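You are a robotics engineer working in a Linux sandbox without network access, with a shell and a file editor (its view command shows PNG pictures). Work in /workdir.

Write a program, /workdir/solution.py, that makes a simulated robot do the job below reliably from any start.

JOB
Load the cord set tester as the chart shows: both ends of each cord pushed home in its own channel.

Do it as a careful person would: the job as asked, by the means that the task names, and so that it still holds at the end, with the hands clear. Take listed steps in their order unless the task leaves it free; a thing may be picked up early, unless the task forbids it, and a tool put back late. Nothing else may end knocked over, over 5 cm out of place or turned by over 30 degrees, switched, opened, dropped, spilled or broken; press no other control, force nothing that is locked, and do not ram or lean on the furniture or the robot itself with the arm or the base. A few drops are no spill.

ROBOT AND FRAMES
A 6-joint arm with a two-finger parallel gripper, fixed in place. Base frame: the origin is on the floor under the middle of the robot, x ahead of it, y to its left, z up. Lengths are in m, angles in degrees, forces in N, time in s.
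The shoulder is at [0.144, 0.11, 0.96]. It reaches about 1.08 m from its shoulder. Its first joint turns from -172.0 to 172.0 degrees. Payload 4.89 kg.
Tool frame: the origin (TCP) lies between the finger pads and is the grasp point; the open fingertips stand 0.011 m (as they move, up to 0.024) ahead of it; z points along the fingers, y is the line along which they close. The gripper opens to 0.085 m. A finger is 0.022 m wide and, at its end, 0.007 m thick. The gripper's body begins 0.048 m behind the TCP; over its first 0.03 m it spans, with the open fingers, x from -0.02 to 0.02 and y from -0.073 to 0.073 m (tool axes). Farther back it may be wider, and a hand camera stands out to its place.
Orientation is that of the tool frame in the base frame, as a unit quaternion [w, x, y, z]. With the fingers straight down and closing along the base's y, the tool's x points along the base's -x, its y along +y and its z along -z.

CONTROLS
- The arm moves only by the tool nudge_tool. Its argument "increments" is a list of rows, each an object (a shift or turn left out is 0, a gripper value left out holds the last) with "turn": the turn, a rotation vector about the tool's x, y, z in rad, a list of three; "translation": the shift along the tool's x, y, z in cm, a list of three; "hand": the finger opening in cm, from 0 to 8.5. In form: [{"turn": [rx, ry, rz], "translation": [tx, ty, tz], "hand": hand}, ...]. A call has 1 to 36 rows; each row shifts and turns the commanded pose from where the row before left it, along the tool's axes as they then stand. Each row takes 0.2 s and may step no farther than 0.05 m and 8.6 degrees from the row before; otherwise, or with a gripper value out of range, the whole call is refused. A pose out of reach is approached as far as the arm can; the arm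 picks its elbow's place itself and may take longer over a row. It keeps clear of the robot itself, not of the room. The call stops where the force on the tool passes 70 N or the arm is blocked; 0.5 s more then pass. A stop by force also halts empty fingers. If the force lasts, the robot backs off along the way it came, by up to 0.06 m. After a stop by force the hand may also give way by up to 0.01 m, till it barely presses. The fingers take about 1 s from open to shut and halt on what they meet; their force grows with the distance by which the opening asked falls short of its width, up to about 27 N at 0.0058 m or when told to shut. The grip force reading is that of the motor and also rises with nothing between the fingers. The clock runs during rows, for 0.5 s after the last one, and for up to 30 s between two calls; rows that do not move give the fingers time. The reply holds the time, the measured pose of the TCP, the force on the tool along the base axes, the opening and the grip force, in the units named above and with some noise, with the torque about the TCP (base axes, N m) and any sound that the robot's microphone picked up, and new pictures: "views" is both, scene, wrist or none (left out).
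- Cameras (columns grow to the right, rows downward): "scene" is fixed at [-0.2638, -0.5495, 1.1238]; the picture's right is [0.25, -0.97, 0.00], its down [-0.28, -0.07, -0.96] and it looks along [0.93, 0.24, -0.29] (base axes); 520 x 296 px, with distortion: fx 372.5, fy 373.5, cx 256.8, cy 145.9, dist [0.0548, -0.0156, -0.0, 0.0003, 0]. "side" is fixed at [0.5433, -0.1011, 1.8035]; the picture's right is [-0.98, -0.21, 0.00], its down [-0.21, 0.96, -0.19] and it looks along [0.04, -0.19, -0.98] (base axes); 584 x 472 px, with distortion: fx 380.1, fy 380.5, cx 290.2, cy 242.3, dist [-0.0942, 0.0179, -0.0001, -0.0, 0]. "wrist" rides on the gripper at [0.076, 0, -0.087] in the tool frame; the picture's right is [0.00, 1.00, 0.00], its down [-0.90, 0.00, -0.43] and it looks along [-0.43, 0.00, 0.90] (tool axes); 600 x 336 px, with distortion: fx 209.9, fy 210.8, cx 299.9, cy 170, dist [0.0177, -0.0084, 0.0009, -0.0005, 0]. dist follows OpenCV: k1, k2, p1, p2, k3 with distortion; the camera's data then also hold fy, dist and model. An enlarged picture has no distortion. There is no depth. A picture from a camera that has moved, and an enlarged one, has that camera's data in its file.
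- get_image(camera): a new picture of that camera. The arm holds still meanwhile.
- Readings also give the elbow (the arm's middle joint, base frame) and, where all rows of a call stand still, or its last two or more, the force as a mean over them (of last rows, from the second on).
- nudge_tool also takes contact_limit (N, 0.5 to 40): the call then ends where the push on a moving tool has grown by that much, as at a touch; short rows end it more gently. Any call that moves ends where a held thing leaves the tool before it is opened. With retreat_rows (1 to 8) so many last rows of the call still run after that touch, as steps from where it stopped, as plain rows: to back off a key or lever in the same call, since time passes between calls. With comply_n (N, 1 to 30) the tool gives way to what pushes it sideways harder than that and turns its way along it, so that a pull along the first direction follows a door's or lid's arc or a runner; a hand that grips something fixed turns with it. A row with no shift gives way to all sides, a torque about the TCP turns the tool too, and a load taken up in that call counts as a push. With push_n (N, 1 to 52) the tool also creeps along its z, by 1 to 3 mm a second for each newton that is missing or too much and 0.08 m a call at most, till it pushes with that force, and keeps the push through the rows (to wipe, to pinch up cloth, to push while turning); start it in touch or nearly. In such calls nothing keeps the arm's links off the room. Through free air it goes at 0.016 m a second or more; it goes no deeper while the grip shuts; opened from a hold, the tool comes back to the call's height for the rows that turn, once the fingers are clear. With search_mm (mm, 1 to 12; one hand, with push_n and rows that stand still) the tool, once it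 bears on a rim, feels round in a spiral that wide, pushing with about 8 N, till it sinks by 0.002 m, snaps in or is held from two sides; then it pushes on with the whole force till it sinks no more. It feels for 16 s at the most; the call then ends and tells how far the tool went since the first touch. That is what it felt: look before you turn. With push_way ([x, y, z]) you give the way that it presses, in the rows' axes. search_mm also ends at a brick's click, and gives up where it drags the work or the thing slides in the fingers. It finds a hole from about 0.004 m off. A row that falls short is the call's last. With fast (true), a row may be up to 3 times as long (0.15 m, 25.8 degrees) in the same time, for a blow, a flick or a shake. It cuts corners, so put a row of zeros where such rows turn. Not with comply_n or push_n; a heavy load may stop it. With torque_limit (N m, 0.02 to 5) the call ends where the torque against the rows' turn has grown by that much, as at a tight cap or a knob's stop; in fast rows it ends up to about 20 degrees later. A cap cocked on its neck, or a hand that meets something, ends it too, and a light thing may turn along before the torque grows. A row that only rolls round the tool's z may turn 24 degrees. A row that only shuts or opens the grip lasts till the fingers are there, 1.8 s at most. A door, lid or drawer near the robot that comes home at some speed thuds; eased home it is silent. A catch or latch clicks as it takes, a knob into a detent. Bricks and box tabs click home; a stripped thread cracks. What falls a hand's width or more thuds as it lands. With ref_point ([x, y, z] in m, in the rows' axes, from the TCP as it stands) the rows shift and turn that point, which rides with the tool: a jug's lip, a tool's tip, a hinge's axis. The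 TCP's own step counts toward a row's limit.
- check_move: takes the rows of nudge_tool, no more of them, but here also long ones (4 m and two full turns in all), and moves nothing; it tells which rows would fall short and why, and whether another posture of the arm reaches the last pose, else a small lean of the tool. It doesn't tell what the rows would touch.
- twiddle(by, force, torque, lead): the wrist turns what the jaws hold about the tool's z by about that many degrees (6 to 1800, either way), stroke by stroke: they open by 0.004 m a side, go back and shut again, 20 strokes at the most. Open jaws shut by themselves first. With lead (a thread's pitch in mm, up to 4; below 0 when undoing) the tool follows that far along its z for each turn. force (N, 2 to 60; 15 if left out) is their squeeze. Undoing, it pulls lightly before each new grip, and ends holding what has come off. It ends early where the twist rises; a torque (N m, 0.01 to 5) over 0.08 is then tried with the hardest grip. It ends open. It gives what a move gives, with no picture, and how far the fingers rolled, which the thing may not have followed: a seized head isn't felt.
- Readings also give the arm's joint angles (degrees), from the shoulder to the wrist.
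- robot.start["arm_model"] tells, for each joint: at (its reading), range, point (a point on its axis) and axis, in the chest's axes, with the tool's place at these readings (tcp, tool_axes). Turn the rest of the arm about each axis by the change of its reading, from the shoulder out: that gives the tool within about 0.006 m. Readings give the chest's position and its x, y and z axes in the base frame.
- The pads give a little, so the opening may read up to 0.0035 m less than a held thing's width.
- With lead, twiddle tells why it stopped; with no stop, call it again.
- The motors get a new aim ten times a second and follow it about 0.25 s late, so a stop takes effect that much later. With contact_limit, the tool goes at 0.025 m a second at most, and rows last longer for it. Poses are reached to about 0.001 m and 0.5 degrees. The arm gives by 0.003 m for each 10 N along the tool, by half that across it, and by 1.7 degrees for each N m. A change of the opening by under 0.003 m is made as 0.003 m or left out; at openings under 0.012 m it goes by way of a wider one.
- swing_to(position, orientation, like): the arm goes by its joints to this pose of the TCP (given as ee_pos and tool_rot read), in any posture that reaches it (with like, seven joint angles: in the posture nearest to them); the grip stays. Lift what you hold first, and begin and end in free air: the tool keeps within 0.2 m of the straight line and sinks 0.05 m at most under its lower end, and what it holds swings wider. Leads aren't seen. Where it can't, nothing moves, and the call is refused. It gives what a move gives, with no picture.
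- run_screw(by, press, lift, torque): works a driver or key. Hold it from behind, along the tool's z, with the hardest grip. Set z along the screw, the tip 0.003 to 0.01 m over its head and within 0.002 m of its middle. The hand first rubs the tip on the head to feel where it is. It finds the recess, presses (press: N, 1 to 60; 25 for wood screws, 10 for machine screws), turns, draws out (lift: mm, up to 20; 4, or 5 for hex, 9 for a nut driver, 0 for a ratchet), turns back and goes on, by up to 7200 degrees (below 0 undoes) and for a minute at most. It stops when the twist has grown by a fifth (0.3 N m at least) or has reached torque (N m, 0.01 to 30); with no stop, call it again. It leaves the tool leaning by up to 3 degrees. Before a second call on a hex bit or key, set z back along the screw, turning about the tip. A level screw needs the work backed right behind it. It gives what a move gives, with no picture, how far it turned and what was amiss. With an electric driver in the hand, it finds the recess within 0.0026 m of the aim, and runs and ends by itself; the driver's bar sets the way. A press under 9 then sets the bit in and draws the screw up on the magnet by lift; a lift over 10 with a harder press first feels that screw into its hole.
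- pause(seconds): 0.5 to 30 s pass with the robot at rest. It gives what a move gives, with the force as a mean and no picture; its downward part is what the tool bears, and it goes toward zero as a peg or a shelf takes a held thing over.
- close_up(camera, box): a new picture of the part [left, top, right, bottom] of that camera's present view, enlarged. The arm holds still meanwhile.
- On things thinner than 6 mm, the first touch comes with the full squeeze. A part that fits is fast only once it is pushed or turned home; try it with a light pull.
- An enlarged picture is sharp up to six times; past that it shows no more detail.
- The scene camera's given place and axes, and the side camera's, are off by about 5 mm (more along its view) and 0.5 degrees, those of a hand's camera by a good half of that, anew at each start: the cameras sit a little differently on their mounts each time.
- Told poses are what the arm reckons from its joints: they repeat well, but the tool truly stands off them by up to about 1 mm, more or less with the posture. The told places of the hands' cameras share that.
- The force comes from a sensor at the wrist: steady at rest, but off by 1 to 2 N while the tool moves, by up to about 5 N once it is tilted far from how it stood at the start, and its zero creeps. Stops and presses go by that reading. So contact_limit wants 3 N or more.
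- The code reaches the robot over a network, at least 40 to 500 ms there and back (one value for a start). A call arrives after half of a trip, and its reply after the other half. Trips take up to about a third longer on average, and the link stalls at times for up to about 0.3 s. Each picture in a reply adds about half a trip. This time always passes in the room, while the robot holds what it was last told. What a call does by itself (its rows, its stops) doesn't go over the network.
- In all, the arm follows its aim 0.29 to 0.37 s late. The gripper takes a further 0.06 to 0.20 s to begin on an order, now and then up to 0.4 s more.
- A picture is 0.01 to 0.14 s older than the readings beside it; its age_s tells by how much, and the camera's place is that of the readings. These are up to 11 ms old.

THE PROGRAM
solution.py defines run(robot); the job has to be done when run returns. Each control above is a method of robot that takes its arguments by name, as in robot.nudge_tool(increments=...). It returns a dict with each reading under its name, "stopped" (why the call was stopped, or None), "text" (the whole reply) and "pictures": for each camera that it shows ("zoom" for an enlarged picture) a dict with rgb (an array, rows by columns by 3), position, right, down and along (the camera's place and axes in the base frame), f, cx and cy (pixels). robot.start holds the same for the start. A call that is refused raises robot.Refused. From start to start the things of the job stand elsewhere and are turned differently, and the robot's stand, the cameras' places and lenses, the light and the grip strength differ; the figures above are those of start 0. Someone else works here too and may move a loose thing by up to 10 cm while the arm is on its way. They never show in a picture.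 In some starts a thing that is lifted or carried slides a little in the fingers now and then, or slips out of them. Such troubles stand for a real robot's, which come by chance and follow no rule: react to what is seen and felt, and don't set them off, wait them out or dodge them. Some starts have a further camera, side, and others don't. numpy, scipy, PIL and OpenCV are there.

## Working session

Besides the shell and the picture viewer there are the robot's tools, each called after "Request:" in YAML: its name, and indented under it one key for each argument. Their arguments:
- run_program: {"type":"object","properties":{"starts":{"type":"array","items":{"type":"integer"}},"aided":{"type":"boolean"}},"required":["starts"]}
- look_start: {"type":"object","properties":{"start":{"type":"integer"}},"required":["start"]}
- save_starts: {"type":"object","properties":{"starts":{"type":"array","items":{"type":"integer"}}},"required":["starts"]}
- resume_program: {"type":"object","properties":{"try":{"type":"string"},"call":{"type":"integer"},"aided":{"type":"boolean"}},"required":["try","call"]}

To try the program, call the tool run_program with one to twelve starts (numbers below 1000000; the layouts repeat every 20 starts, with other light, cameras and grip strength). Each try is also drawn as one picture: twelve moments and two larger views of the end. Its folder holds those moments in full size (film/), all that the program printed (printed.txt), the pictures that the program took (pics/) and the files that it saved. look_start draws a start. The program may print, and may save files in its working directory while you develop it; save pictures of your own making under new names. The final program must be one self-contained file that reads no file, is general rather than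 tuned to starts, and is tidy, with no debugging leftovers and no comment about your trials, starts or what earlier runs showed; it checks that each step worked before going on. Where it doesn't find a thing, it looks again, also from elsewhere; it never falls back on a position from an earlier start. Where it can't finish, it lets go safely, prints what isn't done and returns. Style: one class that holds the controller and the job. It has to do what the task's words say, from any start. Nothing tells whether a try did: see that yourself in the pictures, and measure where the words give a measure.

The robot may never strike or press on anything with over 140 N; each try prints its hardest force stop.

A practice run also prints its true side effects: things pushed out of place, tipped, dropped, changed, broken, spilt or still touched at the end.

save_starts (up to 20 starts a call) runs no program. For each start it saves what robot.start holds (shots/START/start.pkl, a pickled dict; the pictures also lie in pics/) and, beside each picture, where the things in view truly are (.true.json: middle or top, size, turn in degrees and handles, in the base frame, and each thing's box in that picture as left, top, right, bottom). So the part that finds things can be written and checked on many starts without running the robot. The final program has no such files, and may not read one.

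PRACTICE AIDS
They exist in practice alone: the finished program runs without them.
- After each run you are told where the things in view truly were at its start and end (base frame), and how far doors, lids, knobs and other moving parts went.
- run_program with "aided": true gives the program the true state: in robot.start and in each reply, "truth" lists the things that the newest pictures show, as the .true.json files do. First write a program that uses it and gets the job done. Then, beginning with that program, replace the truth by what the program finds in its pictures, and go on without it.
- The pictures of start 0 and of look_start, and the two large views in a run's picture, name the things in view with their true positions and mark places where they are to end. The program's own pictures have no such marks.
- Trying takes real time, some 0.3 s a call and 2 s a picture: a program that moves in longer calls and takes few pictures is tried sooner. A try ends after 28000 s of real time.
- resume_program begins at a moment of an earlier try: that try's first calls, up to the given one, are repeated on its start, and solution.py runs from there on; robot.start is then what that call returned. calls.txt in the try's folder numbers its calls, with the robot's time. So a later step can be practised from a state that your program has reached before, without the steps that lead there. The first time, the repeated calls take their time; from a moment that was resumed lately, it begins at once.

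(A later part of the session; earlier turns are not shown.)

View /workdir/tmp/show.png

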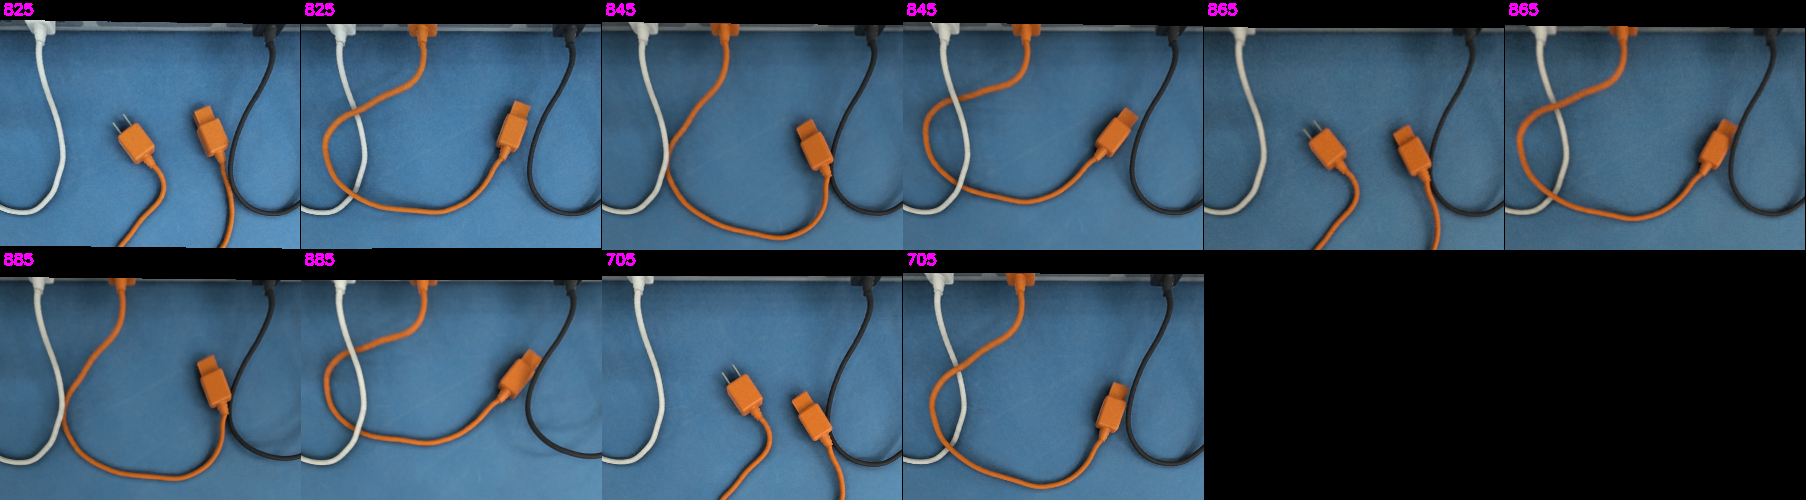

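```bash
cd /workdir && cat mk.sh && ./mk.sh final && wc solution.py && python3 -c "import ast;ast.parse(open('solution.py').read())" && grep -n -i -E "open\(|pickle|log\.|debug|truth|start [0-9]|trial" solution.py | head -30; ls; ls tries | tail -5
```

```text
#!/bin/bash
# mk.sh [final|drop|...]
cd /workdir
if [ "$1" = final ]; then cat src/a_head.py src/b_vision.py src/c_class.py src/t_final.py > solution.py
else cat src/a_head.py src/b_vision.py src/c_class.py src/t_debug.py ${1:+src/t_$1.py} > solution.py; fi
python3 -c "import ast;ast.parse(open('solution.py').read())"
 1274  8063 67357 solution.py
mk.sh
pics
runs
shots
solution.py
src
src_v1
src_v2
src_v3
src_v4
src_v5
src_v6
src_v7
src_v8
start0
tmpls: cannot access 'tries': No such file or directory
```

```bash
cd /workdir && sed -n 1,520p solution.py
```

```text
"""Load the cord set tester: both ends of every cord pushed home in the channel the chart names.

Once the tester is found, all geometry is in its frame: the origin is on the table under the middle
of its face, x runs to the right along the face, y into the tester and z up.
"""
import itertools
from types import SimpleNamespace

import cv2
import numpy as np
from scipy import ndimage
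from scipy.optimize import least_squares
from scipy.sparse import coo_matrix
from scipy.sparse.csgraph import dijkstra
from scipy.spatial import cKDTree
from scipy.spatial.transform import Rotation

RIGHT, AHEAD, UP = np.eye(3)
TABLE_HEIGHT = 0.74
CELL = 0.001  # of the maps of the table

# The tester.
TESTER_HALF, TESTER_DEPTH, TESTER_TOP = 0.3275, 0.12, 0.075
LANES = 0.125 * np.arange(-2, 3)
SOCKET_HEIGHT = 0.04
SEATED_GAP = 0.001  # the most that an end which is home may seem to stand out
SOCKET_OFFSET = {"plug": -0.028, "connector": 0.028}
SOCKET_MARKS = {  # dark rectangles: middle across, middle up, width, height
    "plug": [(-0.00635, 0.0, 0.0027, 0.0075), (0.00635, 0.0, 0.0027, 0.0075)],
    "connector": [(0.0, -0.0004, 0.0172, 0.0100)],
}

# The cords.
CORD_LENGTH, CORD_RADIUS = 0.345, 0.0023
END_SIZE = {"plug": np.array([0.024, 0.03, 0.018]), "connector": np.array([0.021, 0.03, 0.016])}
END_PINS = {  # middle across, size
    "plug": [(x, (0.0015, 0.0145, 0.00635)) for x in (-0.00635, 0.00635)],
    "connector": [(0.0, (0.016, 0.0135, 0.008))],
}
LOOP_REACH = 0.2  # how far from the tester the loop of a plugged cord may stand
PARKED_SPAN = 0.117  # least distance between the middles of two cords laid side by side
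SHADES = {  # colour, with the least and most light on it
    "white": ((243, 243, 242), 0.62, 1.2),
    "orange": ((250, 138, 56), 0.5, 1.2),
    "black": ((52, 54, 56), 0.2, 1.6),
    "red": ((215, 61, 58), 0.45, 1.25),
    "yellow": ((230, 196, 51), 0.5, 1.25),
    "table": ((85, 134, 180), 0.5, 1.35),
    "floor": ((102, 165, 133), 0.5, 1.4),
    "sheen": ((165, 215, 185), 0.8, 1.25),
    "grey": ((125, 128, 132), 0.85, 1.05),
}
COLOURS = list(SHADES)[:5]
VIVID = ("orange", "red", "yellow")
TABLE = list(SHADES).index("table")

# The hand.
CLEAR_ROWS = 195  # rows of the wrist picture that the open fingers leave free
WIDE_OPEN = 0.085
TRAVEL_HEIGHT = 0.13
LOOP_OPENING, LOOP_GRIP_HEIGHT = 0.024, 0.025
HANG, CARRY_HEIGHT = 0.229, 0.31  # how far a cord hangs below the tool, and the tool's height then
LONG_HANG = 0.41  # how far a cord hangs below the tool when it is held by an end
TOUCH_DOWN = 0.06  # how far from the tester a hanging cord's ends are set on the table
END_OPENING, END_GRIP_HEIGHT, END_LEAN = 0.038, 0.0268, np.radians(12)
END_ASKEW = np.radians(70)  # the most that an end may point away from the tester to be taken by its sides
STAND_OFF = 0.029  # from home to where a held end is checked before it goes in


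def rotation(vector):
    return Rotation.from_rotvec(vector).as_matrix()


def direction(heading):
    """Level unit vector; heading 0 faces the tester and grows to the left."""
    return np.array([-np.sin(heading), np.cos(heading), 0.0])


def heading_of(vector):
    return np.arctan2(-vector[0], vector[1])


def wrap(angle):
    return (angle + np.pi) % (2 * np.pi) - np.pi


def tool_axes(heading, lean=0.0, roll=0.0):
    """Fingers down, camera facing `heading`, tips leaning forward and rolled about that heading."""
    upright = np.column_stack([-AHEAD, -RIGHT, -UP])
    return rotation(heading * UP) @ rotation(roll * AHEAD) @ rotation(lean * RIGHT) @ upright


def clears_tester(pos, heading):
    """Whether half open fingers can come down to the table at that place."""
    half = 0.045 * np.abs(direction(heading + np.pi / 2)) + 0.013 * np.abs(direction(heading))
    return pos[1] + half[1] < -0.002 or abs(pos[0]) - half[0] > TESTER_HALF + 0.03


def project(view, points):
    local = (np.asarray(points) - view.pos) @ view.axes
    return local[..., :2] / np.maximum(local[..., 2:], 1e-3) * view.focal + view.centre


def back_project(view, pixels, height):
    """The points at that height which the pixels show."""
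    flat = (np.asarray(pixels, float) - view.centre) / view.focal
    rays = np.concatenate([flat, np.ones_like(flat[..., :1])], -1) @ view.axes.T
    return view.pos + rays * (height - view.pos[2]) / rays[..., 2:]


def sample(image, pixels):
    """Image values at a two-dimensional array of pixels; NaN outside the picture."""
    pixels = np.clip(pixels, -9, 9999).astype(np.float32)
    return cv2.remap(image, pixels[..., 0], pixels[..., 1], cv2.INTER_LINEAR,
                     borderMode=cv2.BORDER_CONSTANT, borderValue=(np.nan,) * 4)


def level_grid(xs, ys, height):
    x, y = np.meshgrid(xs, ys)
    return np.stack([x, y, np.full_like(x, height)], -1)


def shifted_camera(view, error):
    """The view with its camera moved by error[:3] and turned by error[3:], in its own axes."""
    return SimpleNamespace(**{**vars(view), "pos": view.pos + view.axes @ error[:3],
                              "axes": view.axes @ rotation(error[3:])})


def socket_outline(lane, kind):
    """Points on the rims of a socket's dark marks, with each rim's direction and outward normal."""
    middle = np.array([lane + SOCKET_OFFSET[kind], 0, SOCKET_HEIGHT])
    rim = []
    for x, z, width, height in SOCKET_MARKS[kind]:
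        centre = middle + [x, 0, z]
        for side, t in itertools.product((-1, 1), np.linspace(-0.32, 0.32, 6)):
            rim.append((centre + [side * width / 2, 0, t * height], UP, side * RIGHT))
            rim.append((centre + [t * width, 0, side * height / 2], RIGHT, side * UP))
    return np.array(rim).transpose(1, 0, 2)


def find_edges(view, pixels, normals, reach, dark_inside):
    """Where an outline lies in the view, within `reach` pixels: its pixels, a mask of the clear ones, a score."""
    image = cv2.GaussianBlur(view.image, (0, 0), 0.9)

    def contrast(places, width):
        step = np.nan_to_num(sample(image, places + width * normals) - sample(image, places - width * normals))
        return np.maximum(step.mean(-1), 0) if dark_inside else np.linalg.norm(step, axis=-1) / 3 ** 0.5

    span = np.arange(-reach, reach + 1)
    shifts = np.stack(np.meshgrid(span, span), -1).reshape(-1, 1, 2)
    scores = np.sqrt(contrast(pixels + shifts, 1.5)).mean(1)
    pixels = pixels + shifts[scores.argmax()]
    steps = np.arange(-3.5, 3.6, 0.25)
    slopes = contrast(pixels + steps[:, None, None] * normals, 0.5).T
    near = np.abs(steps - steps[slopes.argmax(1)][:, None]) < 2
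    weights = np.maximum(slopes - 0.6 * slopes.max(1, keepdims=True), 0) * near + 1e-12
    offsets = weights @ steps / weights.sum(1)
    return pixels + offsets[:, None] * normals, (slopes.max(1) > 2.5) & (np.abs(offsets) < 3), scores.max()


def find_marks(view, outline, reach):
    """Where a socket's outline lies in the view: pixels, normals and a mask of the clear ones."""
    points, along, outward = outline
    pixels = project(view, points)
    normals = (project(view, points + 1e-4 * along) - pixels)[:, ::-1] * [1, -1]
    normals *= np.sign(np.sum(normals * (project(view, points + 1e-4 * outward) - pixels), 1))[:, None]
    normals /= np.linalg.norm(normals, axis=1, keepdims=True)
    pixels, clear, _ = find_edges(view, pixels, normals, reach, True)
    return pixels, normals, clear


def level_shift(view, point, expected, found, normals, clear):
    """The level shift of a thing at `point` that takes its outline from where expected to where found, or None."""
    if clear.mean() < 0.55:
        return None
    gaps = np.sum((found - expected) * normals, 1)[clear]
    start = np.linalg.lstsq(normals[clear], gaps, rcond=None)[0]
    shift = least_squares(lambda x: normals[clear] @ x - gaps, start, loss="soft_l1", f_scale=0.7).x
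    return back_project(view, project(view, point) + shift, point[2]) - point


def fit_sights(sights):
    """Error of the tester's place (shift, turn) and of the camera's mount from (view, outline) pairs, or None."""
    spread = np.array([1, 1, 0.0005, 1] + [0.003] * 3 + [0.005] * 3 + [0.00025] * 3 * len(sights))
    error = np.zeros(len(spread))

    def corrected(view, x, k):
        view = shifted_camera(view, x[4:10])
        back = rotation(-x[3] * UP)
        view.pos, view.axes = back @ (view.pos - x[:3] - x[10 + 3 * k:13 + 3 * k]), back @ view.axes
        return view

    def misfit(x):
        errors = [np.sum((project(corrected(view, x, k), outline[0]) - pixels) * normals, 1) * clear / 0.7
                  for k, ((view, outline), (pixels, normals, clear)) in enumerate(zip(sights, marks))]
        return np.concatenate([*errors, x / spread])

    for _ in range(2):
        marks = [find_marks(corrected(view, error, k), outline, 70) for k, (view, outline) in enumerate(sights)]
        marks = [(pixels, normals, clear * (clear.mean() > 0.75)) for pixels, normals, clear in marks]
        fit = least_squares(misfit, error, loss="soft_l1", f_scale=2, x_scale=0.001)
        error = fit.x
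    if sum(clear.any() for _, _, clear in marks) < 5 or np.percentile(np.abs(fit.fun), 80) > 2.5:
        return None
    return error[:10]


def match_tester(view, around, facing):
    """Best fit of the tester's top (a light strip with five dark plates): score, origin, heading."""
    cell = 0.004
    x, y = np.meshgrid(np.arange(-0.324, 0.325, cell), np.arange(0, 0.113, cell))
    off_lane = np.abs(x[..., None] - LANES).min(-1)
    template = 1 - 0.75 * ((off_lane < 0.0555) & (y > 0.006) & (y < 0.05))
    template += 0.3 * ((off_lane < 0.012) & (y > 0.01) & (y < 0.046))
    template = cv2.GaussianBlur(template.astype(np.float32), (0, 0), 0.7)
    grid = level_grid(np.arange(-0.75, 0.75, cell), np.arange(-0.4, 0.5, cell), TESTER_TOP)
    red = np.ascontiguousarray(view.image[:CLEAR_ROWS, :, 0])

    def attempt(heading):
        turned = grid @ rotation(heading * UP).T + [around[0], around[1], 0]
        top = np.nan_to_num(sample(red, project(view, turned)), nan=float(np.median(red)))
        top += np.indices(top.shape).sum(0) % 2  # keeps blank areas from matching anything
        _, score, _, (col, row) = cv2.minMaxLoc(cv2.matchTemplate(top, template, cv2.TM_CCOEFF_NORMED))
        return score, turned[row, col + template.shape[1] // 2] * [1, 1, 0], heading

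    best = max((attempt(facing + a) for a in np.radians(np.arange(-70, 71, 2))), key=lambda fit: fit[0])
    return max((attempt(best[2] + a) for a in np.radians(np.arange(-1.5, 1.6, 0.25))), key=lambda fit: fit[0])


def palette(gain):
    """Pairs of a shade's index and a way that it may look: dimmer or brighter, paler, or cut off by glare."""
    for label, (name, (colour, darkest, lightest)) in enumerate(SHADES.items()):
        for pale in (0, 0.15, 0.3) if name in VIVID else [0]:
            tint = (1 - pale) * np.array(colour) + pale * np.dot(colour, [0.299, 0.587, 0.114])
            for level in np.linspace(darkest, lightest, 24):
                yield label, np.minimum(level * tint, 255 / gain) if label <= TABLE else level * tint


def label_colours(image):
    """For each pixel the index in SHADES of the nearest shade, once the table's blue is made true."""
    image = np.nan_to_num(image)
    blue = (image[..., 2] > 1.4 * image[..., 0]) & (image[..., 2] > image[..., 1]) & (image[..., 2] > 60)
    gain = np.maximum(np.median(image[blue], 0), 1) / SHADES["table"][0] if blue.sum() > 200 else np.ones(3)
    labels, looks = map(np.array, zip(*palette(gain)))
    codes, places = np.unique((image.astype(int) // 4 @ [4096, 64, 1]).ravel(), return_inverse=True)
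    colours = 4 * np.column_stack(np.unravel_index(codes, (64, 64, 64))) + 1.5
    return labels[cKDTree(looks).query(colours / gain)[1]][places].reshape(image.shape[:2])


def shadow_of(view, solids, corner, shape):
    """The cells that convex solids hide from the view, in a level grid that begins at `corner`."""
    shadow = np.zeros(shape, np.uint8)
    for points in solids:
        cells = (back_project(view, project(view, points), corner[2]) - corner)[:, :2] / CELL
        cv2.fillConvexPoly(shadow, cv2.convexHull(np.round(16 * cells).astype(np.int32)), 1, shift=4)
    return shadow


def table_map(view, table):
    """The view's colour labels on a level grid at the height of a lying cord; -1 where it doesn't show the table."""
    low, high = np.sort(back_project(view, np.array([[0, 0], view.image.shape[1::-1]]), 0), 0)
    grid = level_grid(np.arange(low[0], high[0], CELL), np.arange(low[1], min(high[1], 0.2), CELL), CORD_RADIUS)
    image = sample(view.image, project(view, grid))
    tester = np.array(list(itertools.product((-TESTER_HALF, TESTER_HALF), (0, TESTER_DEPTH), (0, TESTER_TOP))))
    hidden = np.isnan(image[..., 0]) | (shadow_of(view, [tester], grid[0, 0], grid.shape[:2]) > 0)
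    labels = np.where(hidden, -1, label_colours(image))
    ground = np.where(labels >= TABLE, image.max(2), 0)
    dark_line = ground < 0.7 * cv2.morphologyEx(ground, cv2.MORPH_CLOSE, disk(0.006 / CELL))
    labels[dark_line & (labels >= TABLE)] = COLOURS.index("black")  # blurred, that cord takes the hue of its ground
    return SimpleNamespace(view=view, table=table, grid=grid, labels=labels)


def mask_of(seen, colour):
    return (seen.labels == COLOURS.index(colour)).astype(np.uint8)


def table_edges(maps):
    """Where the blue table ends to the left, to the right and in front."""
    across = np.concatenate([seen.grid[0, (seen.labels == TABLE).mean(0) > 0.3, 0] for seen in maps])
    front = np.median([seen.grid[(seen.labels == TABLE).mean(1) > 0.3, 0, 1].min() for seen in maps])
    return SimpleNamespace(left=across.min(), right=across.max(), front=front)


def disk(radius):
    return cv2.getStructuringElement(cv2.MORPH_ELLIPSE, (2 * round(radius) + 1,) * 2)


def end_solids(kind):
    """Corners of an end's convex parts (body, boot, then pins), about its body's middle; it points along y."""
    size = END_SIZE[kind]
    signs = np.array(list(itertools.product((-1, 1), repeat=3)))
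    arc = np.linspace(0, np.pi / 2, 5)
    octant = np.array([[np.cos(a) * np.cos(b), np.sin(a) * np.cos(b), np.sin(b)] for a in arc for b in arc])
    body = ((size / 2 - 0.0032 + 0.0032 * octant) * signs[:, None]).reshape(-1, 3)
    boot = np.array([[radius * np.cos(a), y - size[1] / 2, radius * np.sin(a)]
                     for y, radius in ((0, 0.0052), (-0.012, 0.0034)) for a in np.arange(16) * np.pi / 8])
    pins = [signs * np.array(pin) / 2 + [x, (size[1] + pin[1]) / 2, 0] for x, pin in END_PINS[kind]]
    return [body, boot, *pins]


def end_outline(view, kind, middle, heading, pitch, with_pins):
    """Points on an end's silhouette in the view, about its middle, and their outward normals in the picture."""
    solids = [solid @ (rotation(heading * UP) @ rotation(pitch * RIGHT)).T for solid in end_solids(kind)]
    flat = [project(view, middle + solid).astype(np.float32) for solid in solids]
    rings = [cv2.convexHull(pixels, returnPoints=False)[:, 0] for pixels in flat]
    points, normals = [], []
    for k in range(len(solids) if with_pins else 2):
        ring = np.append(rings[k], rings[k][0])
        sides = np.diff(flat[k][ring], axis=0)
        run = np.append(0, np.cumsum(np.linalg.norm(sides, axis=1)))
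        for at in np.linspace(0, run[-1], (100, 30, 70, 70)[k], endpoint=False):
            side = np.searchsorted(run, at, "right") - 1
            point = np.array([np.interp(at, run, column) for column in solids[k][ring].T])
            pixel = project(view, middle + point).tolist()
            if all(cv2.pointPolygonTest(flat[n][rings[n]], pixel, True) < -2 for n in range(len(solids)) if n != k):
                points.append(point)
                normals.append(sides[side, ::-1] * [1, -1] / np.linalg.norm(sides[side]))
    return np.array(points), np.array(normals)


def end_shift(view, kind, middle, reach):
    """How far an end that is level and square to the tester lies from `middle`; None if it isn't seen."""
    points, normals = end_outline(view, kind, middle, 0, 0, False)
    pixels = project(view, middle + points)
    found, clear, _ = find_edges(view, pixels, normals, reach, False)
    return level_shift(view, middle, pixels, found, normals, clear)


def fit_lying_end(view, kind, middle, heading):
    """The middle and the pitch of an end that rests on what a level one at `middle` would; None if it isn't seen."""
    def attempt(shift, pitch, reach):
        lowest = (np.vstack(end_solids(kind)) @ rotation(pitch * RIGHT).T)[:, 2].min()
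        centre = middle + shift - (lowest + END_SIZE[kind][2] / 2) * UP
        points, normals = end_outline(view, kind, centre, heading, pitch, True)
        pixels = project(view, centre + points)
        found, clear, score = find_edges(view, pixels, normals, reach, False)
        more = level_shift(view, centre, pixels, found, normals, clear)
        return (0, pitch, shift, None) if more is None else (score, pitch, shift + more, centre + more)

    def best_of(shift, pitches, reach):
        return max((attempt(shift, pitch, reach) for pitch in pitches), key=lambda fit: fit[0])

    _, pitch, shift, _ = best_of(np.zeros(3), np.radians(np.arange(-18, 16, 3)), 32)
    _, pitch, shift, centre = best_of(shift, pitch + np.radians(np.arange(-2, 2.1, 0.5)), 5)
    return None if centre is None else (centre, pitch)


def crossed_by_cord(view, colour, kind, middle, heading):
    """Whether a cord of another colour runs over the top of an end."""
    half = END_SIZE[kind] / 2
    top = level_grid(np.linspace(-1, 1, 15) * (half[0] - 0.002), np.linspace(-1, 1, 9) * (half[1] - 0.004), half[2])
    others = [k for k, other in enumerate(COLOURS) if other != colour]
    foreign = np.isin(label_colours(view.image), others).astype(np.float32)
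    return np.nan_to_num(sample(foreign, project(view, middle + top @ rotation(heading * UP).T))).min(0).max() > 0.5


def socket_shift(view, lane, kind):
    """How far a socket lies from where it is reckoned to be; None if it isn't seen."""
    outline = socket_outline(lane, kind)
    return level_shift(view, outline[0].mean(0), project(view, outline[0]), *find_marks(view, outline, 20))


def end_shadow(seen, kind, middle, heading, corner, shape):
    """The cells that an end's coloured parts cover, in a patch of the map that begins at `corner`."""
    solids = [middle + solid @ rotation(heading * UP).T for solid in end_solids(kind)[:2 if kind == "plug" else 3]]
    return shadow_of(seen.view, solids, corner, shape)


def thick_spots(seen, mask):
    """Cells at the middle of those thick parts of the mask that lie on the table and are as large as an end or two."""
    thick = cv2.morphologyEx(mask, cv2.MORPH_OPEN, disk(0.005 / CELL))
    _, _, stats, middles = cv2.connectedComponentsWithStats(thick)
    areas = stats[:, cv2.CC_STAT_AREA] * CELL ** 2
    spots = [(round(middles[k, 1]), round(middles[k, 0])) for k in np.argsort(-areas) if 0.0002 < areas[k] < 0.003]
    return [spot for spot in spots if seen.table.left < seen.grid[spot][0] < seen.table.right
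            and seen.grid[spot][1] > seen.table.front - 0.008][:4]


def find_end(seen, mask, kind):
    """The end of that kind which fits the mask best, lying flat on the table; it is struck from the mask."""
    half = round(0.048 / CELL)

    def attempt(spot, heading, with_cord=False):
        window = tuple(slice(max(k - 2 * half, 0), k + 2 * half) for k in spot)
        places = seen.grid[window]
        around = np.array([*seen.grid[spot][:2], END_SIZE[kind][2] / 2])
        corner = seen.grid[spot] - np.array([half, half, 0]) * CELL
        shadow = end_shadow(seen, kind, around, heading, corner, (2 * half + 1,) * 2)
        kernel = 2.0 * shadow - cv2.dilate(shadow, disk(0.004 / CELL))
        if with_cord:  # the cord that leaves the boot tells the back from the front
            for behind in (1, -1):
                middle = half - behind * 0.04 * direction(heading)[:2] / CELL
                cv2.circle(kernel, [round(k) for k in middle], round(0.008 / CELL), behind, -1)
        scores = cv2.filter2D(np.float32(mask[window]), -1, kernel / shadow.sum(), borderType=cv2.BORDER_CONSTANT)
        best = scores > scores.max() - 0.01
        best &= np.linalg.norm(places - places.reshape(-1, 3)[scores.argmax()], axis=2) < 0.004
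        return SimpleNamespace(kind=kind, spot=spot, score=scores.max(), heading=wrap(heading),
                               middle=np.array([*places[best].mean(0)[:2], around[2]]))

    fits = [attempt(spot, a, True) for spot in thick_spots(seen, mask) for a in np.radians(np.arange(-180, 180, 12))]
    if not fits:
        return None
    end = max(fits, key=lambda fit: fit.score)
    fits = [attempt(end.spot, end.heading + a) for a in np.radians(np.arange(-12, 13, 2))]
    end = max(fits, key=lambda fit: fit.score)
    if end.score < 0.5:
        return None
    mask[cv2.dilate(end_shadow(seen, kind, end.middle, end.heading, seen.grid[0, 0], mask.shape), disk(1)) > 0] = 0
    return end


def find_ends(seen, mask, kinds):
    """By kind, the ends that together fit the mask best; one that isn't found is left out."""
    def in_turn(order):
        rest = mask.copy()
        return {kind: end for kind in order if (end := find_end(seen, rest, kind))}

    return max(map(in_turn, itertools.permutations(kinds)), key=lambda ends: sum(end.score for end in ends.values()))


def cheapest_ways(cost, start):
    """Dijkstra over a grid of costs from one cell: total cost and predecessor of each cell."""
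    index = np.arange(cost.size).reshape(cost.shape)
    pairs = [(index[:, 1:], index[:, :-1], 1), (index[1:], index[:-1], 1),
             (index[1:, 1:], index[:-1, :-1], 2 ** 0.5), (index[1:, :-1], index[:-1, 1:], 2 ** 0.5)]
    first, second = (np.concatenate([pair[k].ravel() for pair in pairs]) for k in (0, 1))
    length = np.concatenate([np.full(pair[0].size, pair[2]) for pair in pairs])
    weight = length * (cost.ravel()[first] + cost.ravel()[second]) / 2
    graph = coo_matrix((weight, (first, second)), (cost.size, cost.size))
    return dijkstra(graph, directed=False, indices=start, return_predecessors=True)


def trace_cord(seen, colour):
    """A loose cord: its ends, its course from plug to connector, and the colour label that shows along that."""
    own = mask_of(seen, colour)
    ends = find_ends(seen, own, END_SIZE)
    if len(ends) < len(END_SIZE):
        return None
    if colour not in VIVID:  # the rim of a vivid cord can pass for black or white
        own[cv2.dilate(sum(mask_of(seen, other) for other in VIVID), disk(2)) > 0] = 0
    cords = sum(mask_of(seen, other) for other in COLOURS)
    cost = np.where(cv2.dilate(cords, disk(2)), 8.0, 40.0)
    cost = np.where(own, 2 - cv2.GaussianBlur(own.astype(np.float32), (0, 0), 1.5), cost)
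    points = seen.grid.reshape(-1, 3)
    boots = [np.linalg.norm(points - (ends[kind].middle - 0.027 * direction(ends[kind].heading)), axis=1).argmin()
             for kind in ("plug", "connector")]
    totals, previous = cheapest_ways(cost, boots)

    def way(side, cell):
        cells = [cell]
        while cells[-1] != boots[side]:
            cells.append(previous[side, cells[-1]])
        return cells

    def course_of(cells):
        course = ndimage.gaussian_filter1d(points[cells], 4, axis=0, mode="nearest")
        return course, np.append(0, np.cumsum(np.linalg.norm(np.diff(course, axis=0), axis=1)))

    cells = way(1, boots[0])
    if course_of(cells)[1][-1] < 0.8 * CORD_LENGTH:  # a short cut: go by way of its farthest point
        pieces = ndimage.label(cv2.dilate(own, disk(2)))[0].ravel()
        joined = np.isin(pieces, pieces[cells]) & (own.ravel() > 0) & (totals.min(0) * CELL < CORD_LENGTH)
        far = np.where(joined, totals.min(0), 0).argmax()
        cells = way(0, far)[::-1] + way(1, far)
    course, run = course_of(cells)
    if np.mean(cords.ravel()[cells]) < 0.93 or not 0.75 < run[-1] / CORD_LENGTH < 1.2:
        return None
    return SimpleNamespace(colour=colour, ends=ends, course=course, run=run, shown=seen.labels.ravel()[cells])


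def covered_points(lower, upper):
    """The points of a cord's course at which another cord lies on it."""
    points = lower.course[lower.shown == COLOURS.index(upper.colour)]
    points = points[cKDTree(cord_points(upper)[:, :2]).query(points[:, :2])[0] < 0.008]
    return points if len(points) > 1 else points[:0]


def lies_under(cord, other):
    """Whether the other cord covers this one; of two that cover each other, the place nearest the loops counts."""
    loops = np.mean([each.course[len(each.course) // 2] for each in (cord, other)], 0)
    under, over = (np.linalg.norm(covered_points(*pair) - loops, axis=1).min(initial=np.inf)
                   for pair in ((cord, other), (other, cord)))
    return under < over


def unwinding(cord, other):
    """For a cord that runs in under another's loop and out over its leg: the end to lift back in, else None.

    With the end come the place between the other's legs where it belongs, and its heading there.
    """
    over = covered_points(other, cord)
    if not (len(over) and lies_under(cord, other)):
        return None
    crossing = cord.run[np.linalg.norm(cord.course - over.mean(0), axis=1).argmin()]
    end = cord.ends["plug" if crossing < cord.run[-1] / 2 else "connector"]
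    first, second = (each.middle for each in other.ends.values())
    mouth, across = (first + second) / 2, second - first
    heading = heading_of(mouth - other.course[len(other.course) // 2])
    outside = abs((end.middle - mouth) @ across) > across @ across / 2
    if not outside or np.linalg.norm(across) < 0.05 or max(abs(heading), abs(end.heading)) > END_ASKEW:
        return None
    return end, mouth - 0.045 * direction(heading), heading


def read_chart(view):
    """The colours of the drawn cords from the chart's first column to its last, or None."""
    top = int(np.clip(project(view, [0, TESTER_DEPTH, TESTER_TOP])[1], 0, view.image.shape[0] / 2)) + 4
    labels, grey = label_colours(view.image)[top:], view.image[top:].mean(2)
    places = {}
    for k, colour in enumerate(COLOURS):
        if colour != "white":
            drawn = cv2.morphologyEx((labels == k).astype(np.float32), cv2.MORPH_OPEN, disk(4))
            weight = cv2.GaussianBlur(drawn, (0, 0), 13)
            if weight.max() < 0.15:
                return None
            places[colour] = np.array(np.unravel_index(weight.argmax(), weight.shape))[::-1]
    order = sorted(places, key=lambda colour: -places[colour][0])  # the wrist camera sees the chart upside down
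    steps = np.diff([places[colour] for colour in order], axis=0)
    pitch = np.sort(steps, 0)[1]
    columns = np.maximum(np.round(steps[:, 0] / min(pitch[0], -1)), 1)
```

```bash
cd /workdir && cp solution.py tmp/final_042.py && rm -rf src_v9 && cp -r src src_v9 && sed -n 520,900p solution.py
```

```text
    columns = np.maximum(np.round(steps[:, 0] / min(pitch[0], -1)), 1)
    if columns.sum() > 4 or np.abs(steps - columns[:, None] * pitch).max() > 0.25 * -pitch[0]:
        return None
    if columns.sum() == 4:
        order.insert(columns.argmax() + 1, "white")
        return order
    lines = cv2.blur(cv2.morphologyEx(grey, cv2.MORPH_BLACKHAT, disk(3)), (int(-0.7 * pitch[0]),) * 2)
    before, after = np.nan_to_num(sample(lines, np.array([[places[order[0]] - pitch, places[order[-1]] + pitch]]))[0])
    if max(before, after) < 1.5 * min(before, after):
        return None
    return ["white", *order] if before > after else [*order, "white"]


def cord_points(cord):
    """Points all over a loose cord, with the corners of its ends."""
    corners = [end.middle + np.vstack(end_solids(kind))[::4] @ rotation(end.heading * UP).T
               for kind, end in cord.ends.items()]
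    return np.vstack([cord.course, *corners])


def loop_hold(cord, others, leeway, clearance):
    """Where to grip a cord, within `leeway` of its middle and clear of the others, and its way to the connector."""
    off_middle = np.abs(cord.run - cord.run[-1] / 2)
    crowd = cKDTree(np.vstack([np.full((1, 3), 9.0), *map(cord_points, others)])[:, :2])
    room = np.minimum(crowd.query(cord.course[:, :2])[0], clearance)
    k = np.argmax(np.where(off_middle < leeway, room - 0.01 * off_middle / leeway, -1))
    along = cord.course[k + 6] - cord.course[k - 6]
    return cord.course[k], along / np.linalg.norm(along)


def cord_nearby(view, colour, point, along):
    """The point on the cord abreast of `point`, if the cord still runs there in that direction; else None."""
    across = np.cross(along, UP)
    offsets = np.arange(-0.02, 0.0201, 0.0005)
    grid = point + offsets[:, None, None] * across + np.arange(-0.007, 0.0071, 0.0005)[:, None] * along
    own = (label_colours(view.image) == COLOURS.index(colour)).astype(np.float32)
    cover = np.nan_to_num(sample(own, project(view, grid))).mean(1)
    ridge = np.convolve(cover, np.array([-1] * 5 + [0] * 3 + [2] * 7 + [0] * 3 + [-1] * 5) / 14, "valid")
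    return point + offsets[11 + ridge.argmax()] * across if ridge.max() > 0.35 else None


def swing_path(low, high, count):
    """Points from beyond `low` to `high` on a flattened quarter circle, as a cord's middle goes round its ends."""
    parts = (1 - np.cos(np.pi * np.arange(1, count + 1) / count)) / 2
    level = (1 - np.cos(np.pi / 2 * parts) + parts) / 2
    up = (np.sin(np.pi / 2 * parts) + parts) / 2
    return low + (high - low) * np.column_stack([level, level, up])


def taken_span(cord):
    """The stretch along the tester in which no other cord can be laid down because of this one."""
    points = cord_points(cord)
    room = np.interp(points[:, 1], [-0.31, -0.25, -0.19, -0.15], [0.0, 0.048, 0.048, 0.062])
    return (points[:, 0] - room).min(), (points[:, 0] + room).max()


def leaning(cord):
    """The side, -1 or 1, to which the loop of a bent cord will lean once it is plugged in; 0 for a straight one."""
    mouth = np.mean([end.middle for end in cord.ends.values()], 0)
    pointing = sum(direction(end.heading) for end in cord.ends.values())
    bend = wrap(heading_of(mouth - cord.course[len(cord.course) // 2]) - heading_of(pointing))
    return int(np.sign(bend)) if abs(bend) > np.radians(18) else 0


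def plan_moves(spans, under, waits, goals, places, parked, detours, slack):
    """Moves (colour, place) that bring each loose cord to its lane with at most so many detours, or None.

    `under` names the cords that lie on each, and `waits` the one that has to be in its lane before it.
    `places` are those at which a cord may be parked, and `slack` is how far cords may crowd each other.
    A cord in `parked` isn't parked again before some cord has been laid in its lane.
    """
    def free(place, colour, margin):
        return all(not low + slack - margin < place < high - slack + margin
                   for other, (low, high) in spans.items() if other != colour)

    def without(colour):
        return {other: over - {colour} for other, over in under.items() if other != colour}

    if not spans:
        return []
    uppermost = [colour for colour in spans if not under.get(colour)]
    for colour in uppermost:
        if waits.get(colour) not in spans and free(goals[colour], colour, 0.01):
            left = [place for place in places if abs(place - goals[colour]) > PARKED_SPAN - 0.01 - slack]
            others = {other: span for other, span in spans.items() if other != colour}
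            rest = plan_moves(others, without(colour), waits, goals, left, set(), detours, slack)
            return None if rest is None else [(colour, goals[colour]), *rest]
    for colour in [colour for colour in uppermost if detours and colour not in parked]:
        open_places = np.array([place for place in places if free(place, colour, 0)])
        for stretch in np.split(open_places, 1 + np.flatnonzero(np.diff(open_places) > 0.015)):
            for place in dict.fromkeys(stretch[[len(stretch) // 2, 0, -1]] if len(stretch) else []):
                moved = {**spans, colour: (place - PARKED_SPAN, place + PARKED_SPAN)}
                rest = plan_moves(moved, without(colour), waits, goals, places, parked | {colour}, detours - 1, slack)
                if rest is not None:
                    return [(colour, place), *rest]
    return None


class CordLoader:
    """Holds the arm's controller and the job."""

    def __init__(self, robot):
        self.robot = robot
        self.reply = robot.start
        self.origin = np.array([0, 0, TABLE_HEIGHT])
        self.turn = 0.0
        self.camera_error = np.zeros(6)
        self.adopt_pose()
        start = self.view_of(robot.start["pictures"]["wrist"], "wrist")
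        self.table = None
        self.lanes = {}
        self.seated = {colour: set() for colour in COLOURS}
        self.parked = set()  # cords set aside since one was last laid in its lane
        self.lays = dict.fromkeys(COLOURS, 0)  # how often each was laid in its lane
        self.fumbles = dict.fromkeys(COLOURS, 0)  # how often in a row each could not be carried
        self.unwinds = dict.fromkeys(COLOURS, 0)  # how often each was to be unwound from another
        self.stretched = None  # the cord that the last step stretched out
        self.grip = None  # a held end's middle in the tool's axes
        self.level_lean = END_LEAN  # the tool's lean at which that end is level
        self.mount = (self.aim_axes.T @ (start.pos - self.aim_pos), self.aim_axes.T @ start.axes)

    # ---- readings

    def tool_pose(self):
        w, x, y, z = self.reply["tool_rot"]
        to_work = rotation(-self.turn * UP)
        return to_work @ (self.reply["ee_pos"] - self.origin), to_work @ Rotation.from_quat([x, y, z, w]).as_matrix()

    def adopt_pose(self):
        """Take the pose that the tool has for the commanded one."""
        self.aim_pos, self.aim_axes = self.tool_pose()
        heading, roll, lean = Rotation.from_matrix(self.aim_axes @ tool_axes(0).T).as_euler("ZYX")
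        arm = self.arm_posture(self.aim_pos, (heading, lean, roll))[1]
        self.angles = np.array([arm + wrap(heading - arm), lean, roll])

    def move_frame(self, origin, heading):
        """Put the working frame at a place given in the present one."""
        back = rotation(-heading * UP)
        self.origin = self.origin + rotation(self.turn * UP) @ origin
        self.turn += heading
        self.aim_pos, self.aim_axes = back @ (self.aim_pos - origin), back @ self.aim_axes
        self.angles = self.angles - [heading, 0, 0]

    # ---- pictures

    def view_of(self, picture, camera):
        focal = np.array([picture["f"], picture.get("fy", picture["f"])])
        centre = np.array([picture["cx"], picture["cy"]])
        image = picture["rgb"]
        if "dist" in picture:
            lens = np.array([[focal[0], 0, centre[0]], [0, focal[1], centre[1]], [0, 0, 1]])
            maps = cv2.initUndistortRectifyMap(lens, np.asarray(picture["dist"], float), None, lens,
                                               image.shape[1::-1], cv2.CV_32FC1)
            image = cv2.remap(image, *maps, cv2.INTER_CUBIC, borderMode=cv2.BORDER_REPLICATE)
        to_work = rotation(-self.turn * UP)
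        axes = Rotation.from_matrix(np.column_stack([picture["right"], picture["down"], picture["along"]]))
        view = SimpleNamespace(image=image.astype(np.float32), focal=focal, centre=centre,
                               pos=to_work @ (picture["position"] - self.origin), axes=to_work @ axes.as_matrix())
        return shifted_camera(view, self.camera_error) if camera == "wrist" else view

    def look(self):
        return self.view_of(self.robot.get_image(camera="wrist")["pictures"]["wrist"], "wrist")

    def look_close(self, point, width, lowest_row=None):
        """An enlarged wrist picture, `width` plain pixels wide, centred on a point if it can be."""
        plain = self.robot.start["pictures"]["wrist"]
        rows, columns = plain["rgb"].shape[:2]
        pos, axes = self.tool_pose()
        camera = SimpleNamespace(pos=pos + axes @ self.mount[0], axes=axes @ self.mount[1],
                                 focal=plain["f"], centre=np.array([plain["cx"], plain["cy"]]))
        half = np.array([width, width * rows / columns]) / 2
        middle = project(shifted_camera(camera, self.camera_error), point)
        middle = np.clip(middle, half, [columns, lowest_row or rows] - half)
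        box = [int(round(v)) for v in (*(middle - half), *(middle + half))]
        return self.view_of(self.robot.close_up(camera="wrist", box=box)["pictures"]["zoom"], "wrist")

    # ---- motion

    def arm_posture(self, pos, angles):
        """For a tool pose: how much reach the arm has to spare, and the heading in which it points."""
        model = self.robot.start["arm_model"]
        joint, axis = np.array(model["point"]), np.array(model["axis"])
        upper, fore = np.linalg.norm(joint[3] - joint[1]), np.linalg.norm(np.cross(joint[4] - joint[3], axis[3]))
        aside, wrist = (joint[6] - joint[0]) @ axis[1], abs((joint[6] - joint[5]) @ axis[5])
        hand = np.linalg.norm(joint[6] - model["tcp"]) + abs((joint[6] - joint[5]) @ axis[6])
        base = rotation(-self.turn * UP) @ (self.robot.start["chest position"] + joint[0] - self.origin)
        fingers = tool_axes(*angles)[:, 2]
        to_wrist = pos - hand * fingers - base
        heading = heading_of(to_wrist) - np.arcsin(min(1, aside / np.hypot(*to_wrist[:2])))
        left = direction(heading + np.pi / 2)
        link = np.cross(fingers, left)
        stretch = np.linalg.norm(to_wrist - wrist * link / np.linalg.norm(link) - aside * left)
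        return upper + fore - stretch, heading

    def reaches(self, pos, angles):
        return self.arm_posture(np.asarray(pos), angles)[0] > 0.012

    def rows_through(self, poses, hand=None):
        """One row for each pose (position, angles), continuing from the commanded pose."""
        rows = []
        for pos, angles in poses:
            shift = np.round(100 * self.aim_axes.T @ (pos - self.aim_pos), 2)
            spin = np.round(Rotation.from_matrix(self.aim_axes.T @ tool_axes(*angles)).as_rotvec(), 3)
            self.aim_pos = self.aim_pos + self.aim_axes @ shift / 100
            self.aim_axes = self.aim_axes @ rotation(spin)
            self.angles = np.array(angles)
            rows.append({"translation": shift.tolist(), "turn": spin.tolist()})
            if hand is not None:
                rows[-1]["hand"] = round(100 * hand, 2)
        return rows

    def follow(self, poses, hand=None, pressing=False, **options):
        """Run through the poses. False if the arm was stopped on the way or fell well short."""
        for first in range(0, len(poses), 36):
            self.reply = self.robot.nudge_tool(increments=self.rows_through(poses[first:first + 36], hand), **options)
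            pos, axes = self.tool_pose()
            shift, spin = pos - self.aim_pos, Rotation.from_matrix(self.aim_axes.T @ axes).as_rotvec()
            if self.reply["stopped"] or np.linalg.norm(shift) > 0.02 or np.linalg.norm(spin) > np.radians(10):
                self.adopt_pose()
                return False
        if pressing:
            return True
        if np.linalg.norm(shift) > 0.003 or np.linalg.norm(spin) > np.radians(3):
            self.adopt_pose()
        else:
            self.aim_pos, self.aim_axes = self.aim_pos + shift / 4, self.aim_axes @ rotation(spin / 4)
        return True

    def line(self, start, end, step=0.04, eased=False):
        """Poses on the straight way between two poses, at most `step` apart."""
        (pos0, angles0), (pos1, angles1) = start, end
        shift, spin = np.subtract(pos1, pos0), np.subtract(angles1, angles0)
        count = max(np.linalg.norm(shift) / step, np.abs(spin).sum() / np.radians(7.5), 0.5)
        count = int(np.ceil(count * (1.6 if eased else 1)))
        parts = np.arange(1, count + 1) / count
        if eased:
            parts = (1 - np.cos(np.pi * parts)) / 2
        return [(pos0 + t * shift, angles0 + t * spin) for t in parts]

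    def go(self, pos, angles=None, step=0.04, eased=False, **options):
        target = (pos, self.angles if angles is None else angles)
        return self.follow(self.line((self.aim_pos, self.angles), target, step, eased), **options)

    def set_hand(self, opening):
        self.reply = self.robot.nudge_tool(increments=[{"hand": round(100 * opening, 2)}])
        return self.reply["opening"]

    def travel(self, pos, angles, hand=None):
        """Go to a pose by way of a height that clears the tester and the cords."""
        here = (self.aim_pos, self.angles)
        stops = [(np.array([*p[:2], max(p[2], TRAVEL_HEIGHT)]), a) for p, a in (here, (pos, angles))]
        if here[0][2] < TRAVEL_HEIGHT - 0.01:
            self.go(*stops[0])
        poses = self.line((self.aim_pos, self.angles), stops[1])
        if pos[2] < TRAVEL_HEIGHT:
            poses += self.line(stops[1], (pos, angles), 0.025)
        if not self.follow(poses, hand):
            raise RuntimeError(f"the arm did not get to its place: {self.reply['stopped'] or 'out of reach'}")

    def within_reach(self, pos, angles):
        """The pose, drawn in toward the robot as far as its reach demands."""
        pos = np.array(pos, float)
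        for _ in range(40):
            if self.reaches(pos, angles):
                break
            pos -= 0.01 * direction(self.arm_posture(pos, angles)[1])
        return pos, np.array(angles)

    def travel_near(self, pos, angles, hand=None):
        self.travel(*self.within_reach(pos, angles), hand)

    # ---- the tester

    def blue_table(self):
        """The middle of the blue table as the scene camera shows it, or else the place below the hand."""
        view = self.view_of(self.robot.start["pictures"]["scene"], "scene")
        grid = level_grid(np.arange(-1.3, 1.3, 0.01), np.arange(-1.3, 1.3, 0.01), 0.0)
        colour = np.nan_to_num(sample(view.image, project(view, grid)))
        blue = (colour[..., 2] > 1.45 * colour[..., 0]) & (colour[..., 2] > colour[..., 1])
        blue &= np.linalg.norm(grid, axis=2) < 1.2
        return grid[blue].mean(0) if blue.sum() > 300 else self.aim_pos * [1, 1, 0]

    def find_tester(self):
        """Look for the tester on the blue table and then to either side of it, and make its frame the working one."""
        for swing in np.radians([0, 20, -20, 45, -45]):
            self.move_frame(rotation(-self.turn * UP) @ (TABLE_HEIGHT * UP - self.origin), -self.turn)
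            target = rotation(swing * UP) @ self.blue_table()
            facing = self.angles[0] + wrap(heading_of(target) - self.angles[0])
            for _ in range(3):
                self.travel_near(target - 0.10 * direction(facing) + 0.38 * UP, (facing, np.radians(25), 0), WIDE_OPEN)
                score, target, facing = match_tester(self.look(), target, facing)
                if score > 0.75:
                    self.move_frame(target, facing)
                    if self.calibrate():
                        return
                    target, facing = np.zeros(3), 0.0
                if score < 0.45:
                    break
        raise RuntimeError("the tester was not found")

    def calibrate(self):
        """Fit the tester's exact place and the wrist camera's mounting error to views of the sockets."""
        sights = []
        for lane, heading, lean, height in ((2, 0, 25, 0.36), (0, 35, 25, 0.13), (1, -35, 30, 0.13), (2, 0, 8, 0.13),
                                            (2, 0, 38, 0.13), (3, 35, 30, 0.13), (4, -35, 25, 0.13), (3, 0, 15, 0.3)):
            socket = np.array([LANES[lane], 0, SOCKET_HEIGHT])
            angles = np.radians([heading, lean, 0])
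            self.travel_near([*(socket - (0.03 + height / 4) * direction(angles[0]))[:2], height], angles)
            outline = np.concatenate([socket_outline(LANES[lane], kind) for kind in SOCKET_MARKS], 1)
            sights.append((self.look_close(socket, 140 if height < 0.2 else 100), outline))
        error = fit_sights(sights)
        if error is not None:
            self.move_frame(error[:3], error[3])
            self.camera_error = self.camera_error + error[4:]
        return error is not None

    def consult_chart(self):
        """The lane of each cord, as the chart behind the tester shows."""
        for across, back, height, lean in ((0, 0.12, 0.28, 62), (0, 0.16, 0.33, 55), (0.12, 0.12, 0.3, 60),
                                           (-0.12, 0.12, 0.3, 60), (0, 0.08, 0.34, 52)):
            self.travel_near([across, -back, height], np.radians([0, lean, 0]))
            order = read_chart(self.look_close([across, 0.25, 0.16], 340, CLEAR_ROWS))
            if order:
                return dict(zip(order, LANES))
        raise RuntimeError("the chart could not be read")

    # ---- the cords on the table

    def look_down(self, across, back=0.21, height=0.39, lean=0):
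        """A map of the table from above a place in front of the tester."""
        self.travel_near([across, -back, height], np.radians([0, lean, 0]), WIDE_OPEN)
        return table_map(self.look_close([self.aim_pos[0], -back, 0], 348, CLEAR_ROWS), self.table)

    def look_along_table(self):
        return [self.look_down(across) for across in np.copysign(0.28, self.aim_pos[0]) * np.array([1, 0, -1])]

    def ends_in_sight(self, maps, colour):
        """Pairs of a map and a place on the table where it seems to show an end, the most squarely seen first."""
        spots = [(seen, seen.grid[spot]) for seen in maps for spot in thick_spots(seen, mask_of(seen, colour))]
        return sorted(spots, key=lambda pair: abs(pair[1][0] - pair[0].view.pos[0]))

    def survey(self, colours):
        """By colour: the loose cords that can be followed from end to end, and a place where each shows an end."""
        maps = self.look_along_table()
        if not all(self.ends_in_sight(maps, colour) for colour in colours):
            maps += [self.look_down(across, back, 0.42) for across, back in ((0.4, 0.05), (0, 0.12), (-0.4, 0.05))]
        cords, places = {}, {}
        for colour in colours:
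            spots = self.ends_in_sight(maps, colour)
            if not spots:
                continue
            places[colour] = spots[0][1]
            taken = {id(seen): seen for seen, _ in spots}.values()
            fresh = (self.look_down(np.clip(places[colour][0] + aside, -0.45, 0.5), back, 0.42)
                     for aside, back in ((0, 0.27), (0.1, 0.1), (-0.1, 0.33)))
            cord = next(filter(None, (trace_cord(seen, colour) for seen in itertools.chain(taken, fresh))), None)
            if cord:
                cords[colour] = cord
        return cords, places

    def next_move(self, cords):
        """Which cord to carry next and where along the tester to lay it down.

        A cord whose loop will lean into the next lane waits till that lane is filled.
        """
        row = list(self.lanes)
        leans = {colour: row[np.clip(row.index(colour) + leaning(cord), 0, len(row) - 1)]
                 for colour, cord in cords.items()}
        waits = {colour: other for colour, other in leans.items() if leans.get(other) != colour}
        spans = {colour: taken_span(cord) for colour, cord in cords.items()}
        under = {colour: {other for other in cords if lies_under(cord, cords[other])} for colour, cord in cords.items()}
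        places = [place for place in np.arange(self.table.left + 0.125, self.table.right - 0.075, 0.005)
                  if all(abs(place - lane) > PARKED_SPAN - 0.01 for lane in self.filled_lanes())
                  and self.reaches([place, -TOUCH_DOWN, CARRY_HEIGHT], (np.pi / 2, 0, 0))]
        for slack, order in ((0, under), (0.01, under), (0.02, under), (0, {}), (0.02, {}), (0.05, under), (1, {})):
            for detours in range(4):
                moves = plan_moves(spans, order, waits, self.lanes, places, self.parked, detours, slack)
                if moves:
                    return moves[0]

    # ---- carrying a cord by the middle of its loop
```

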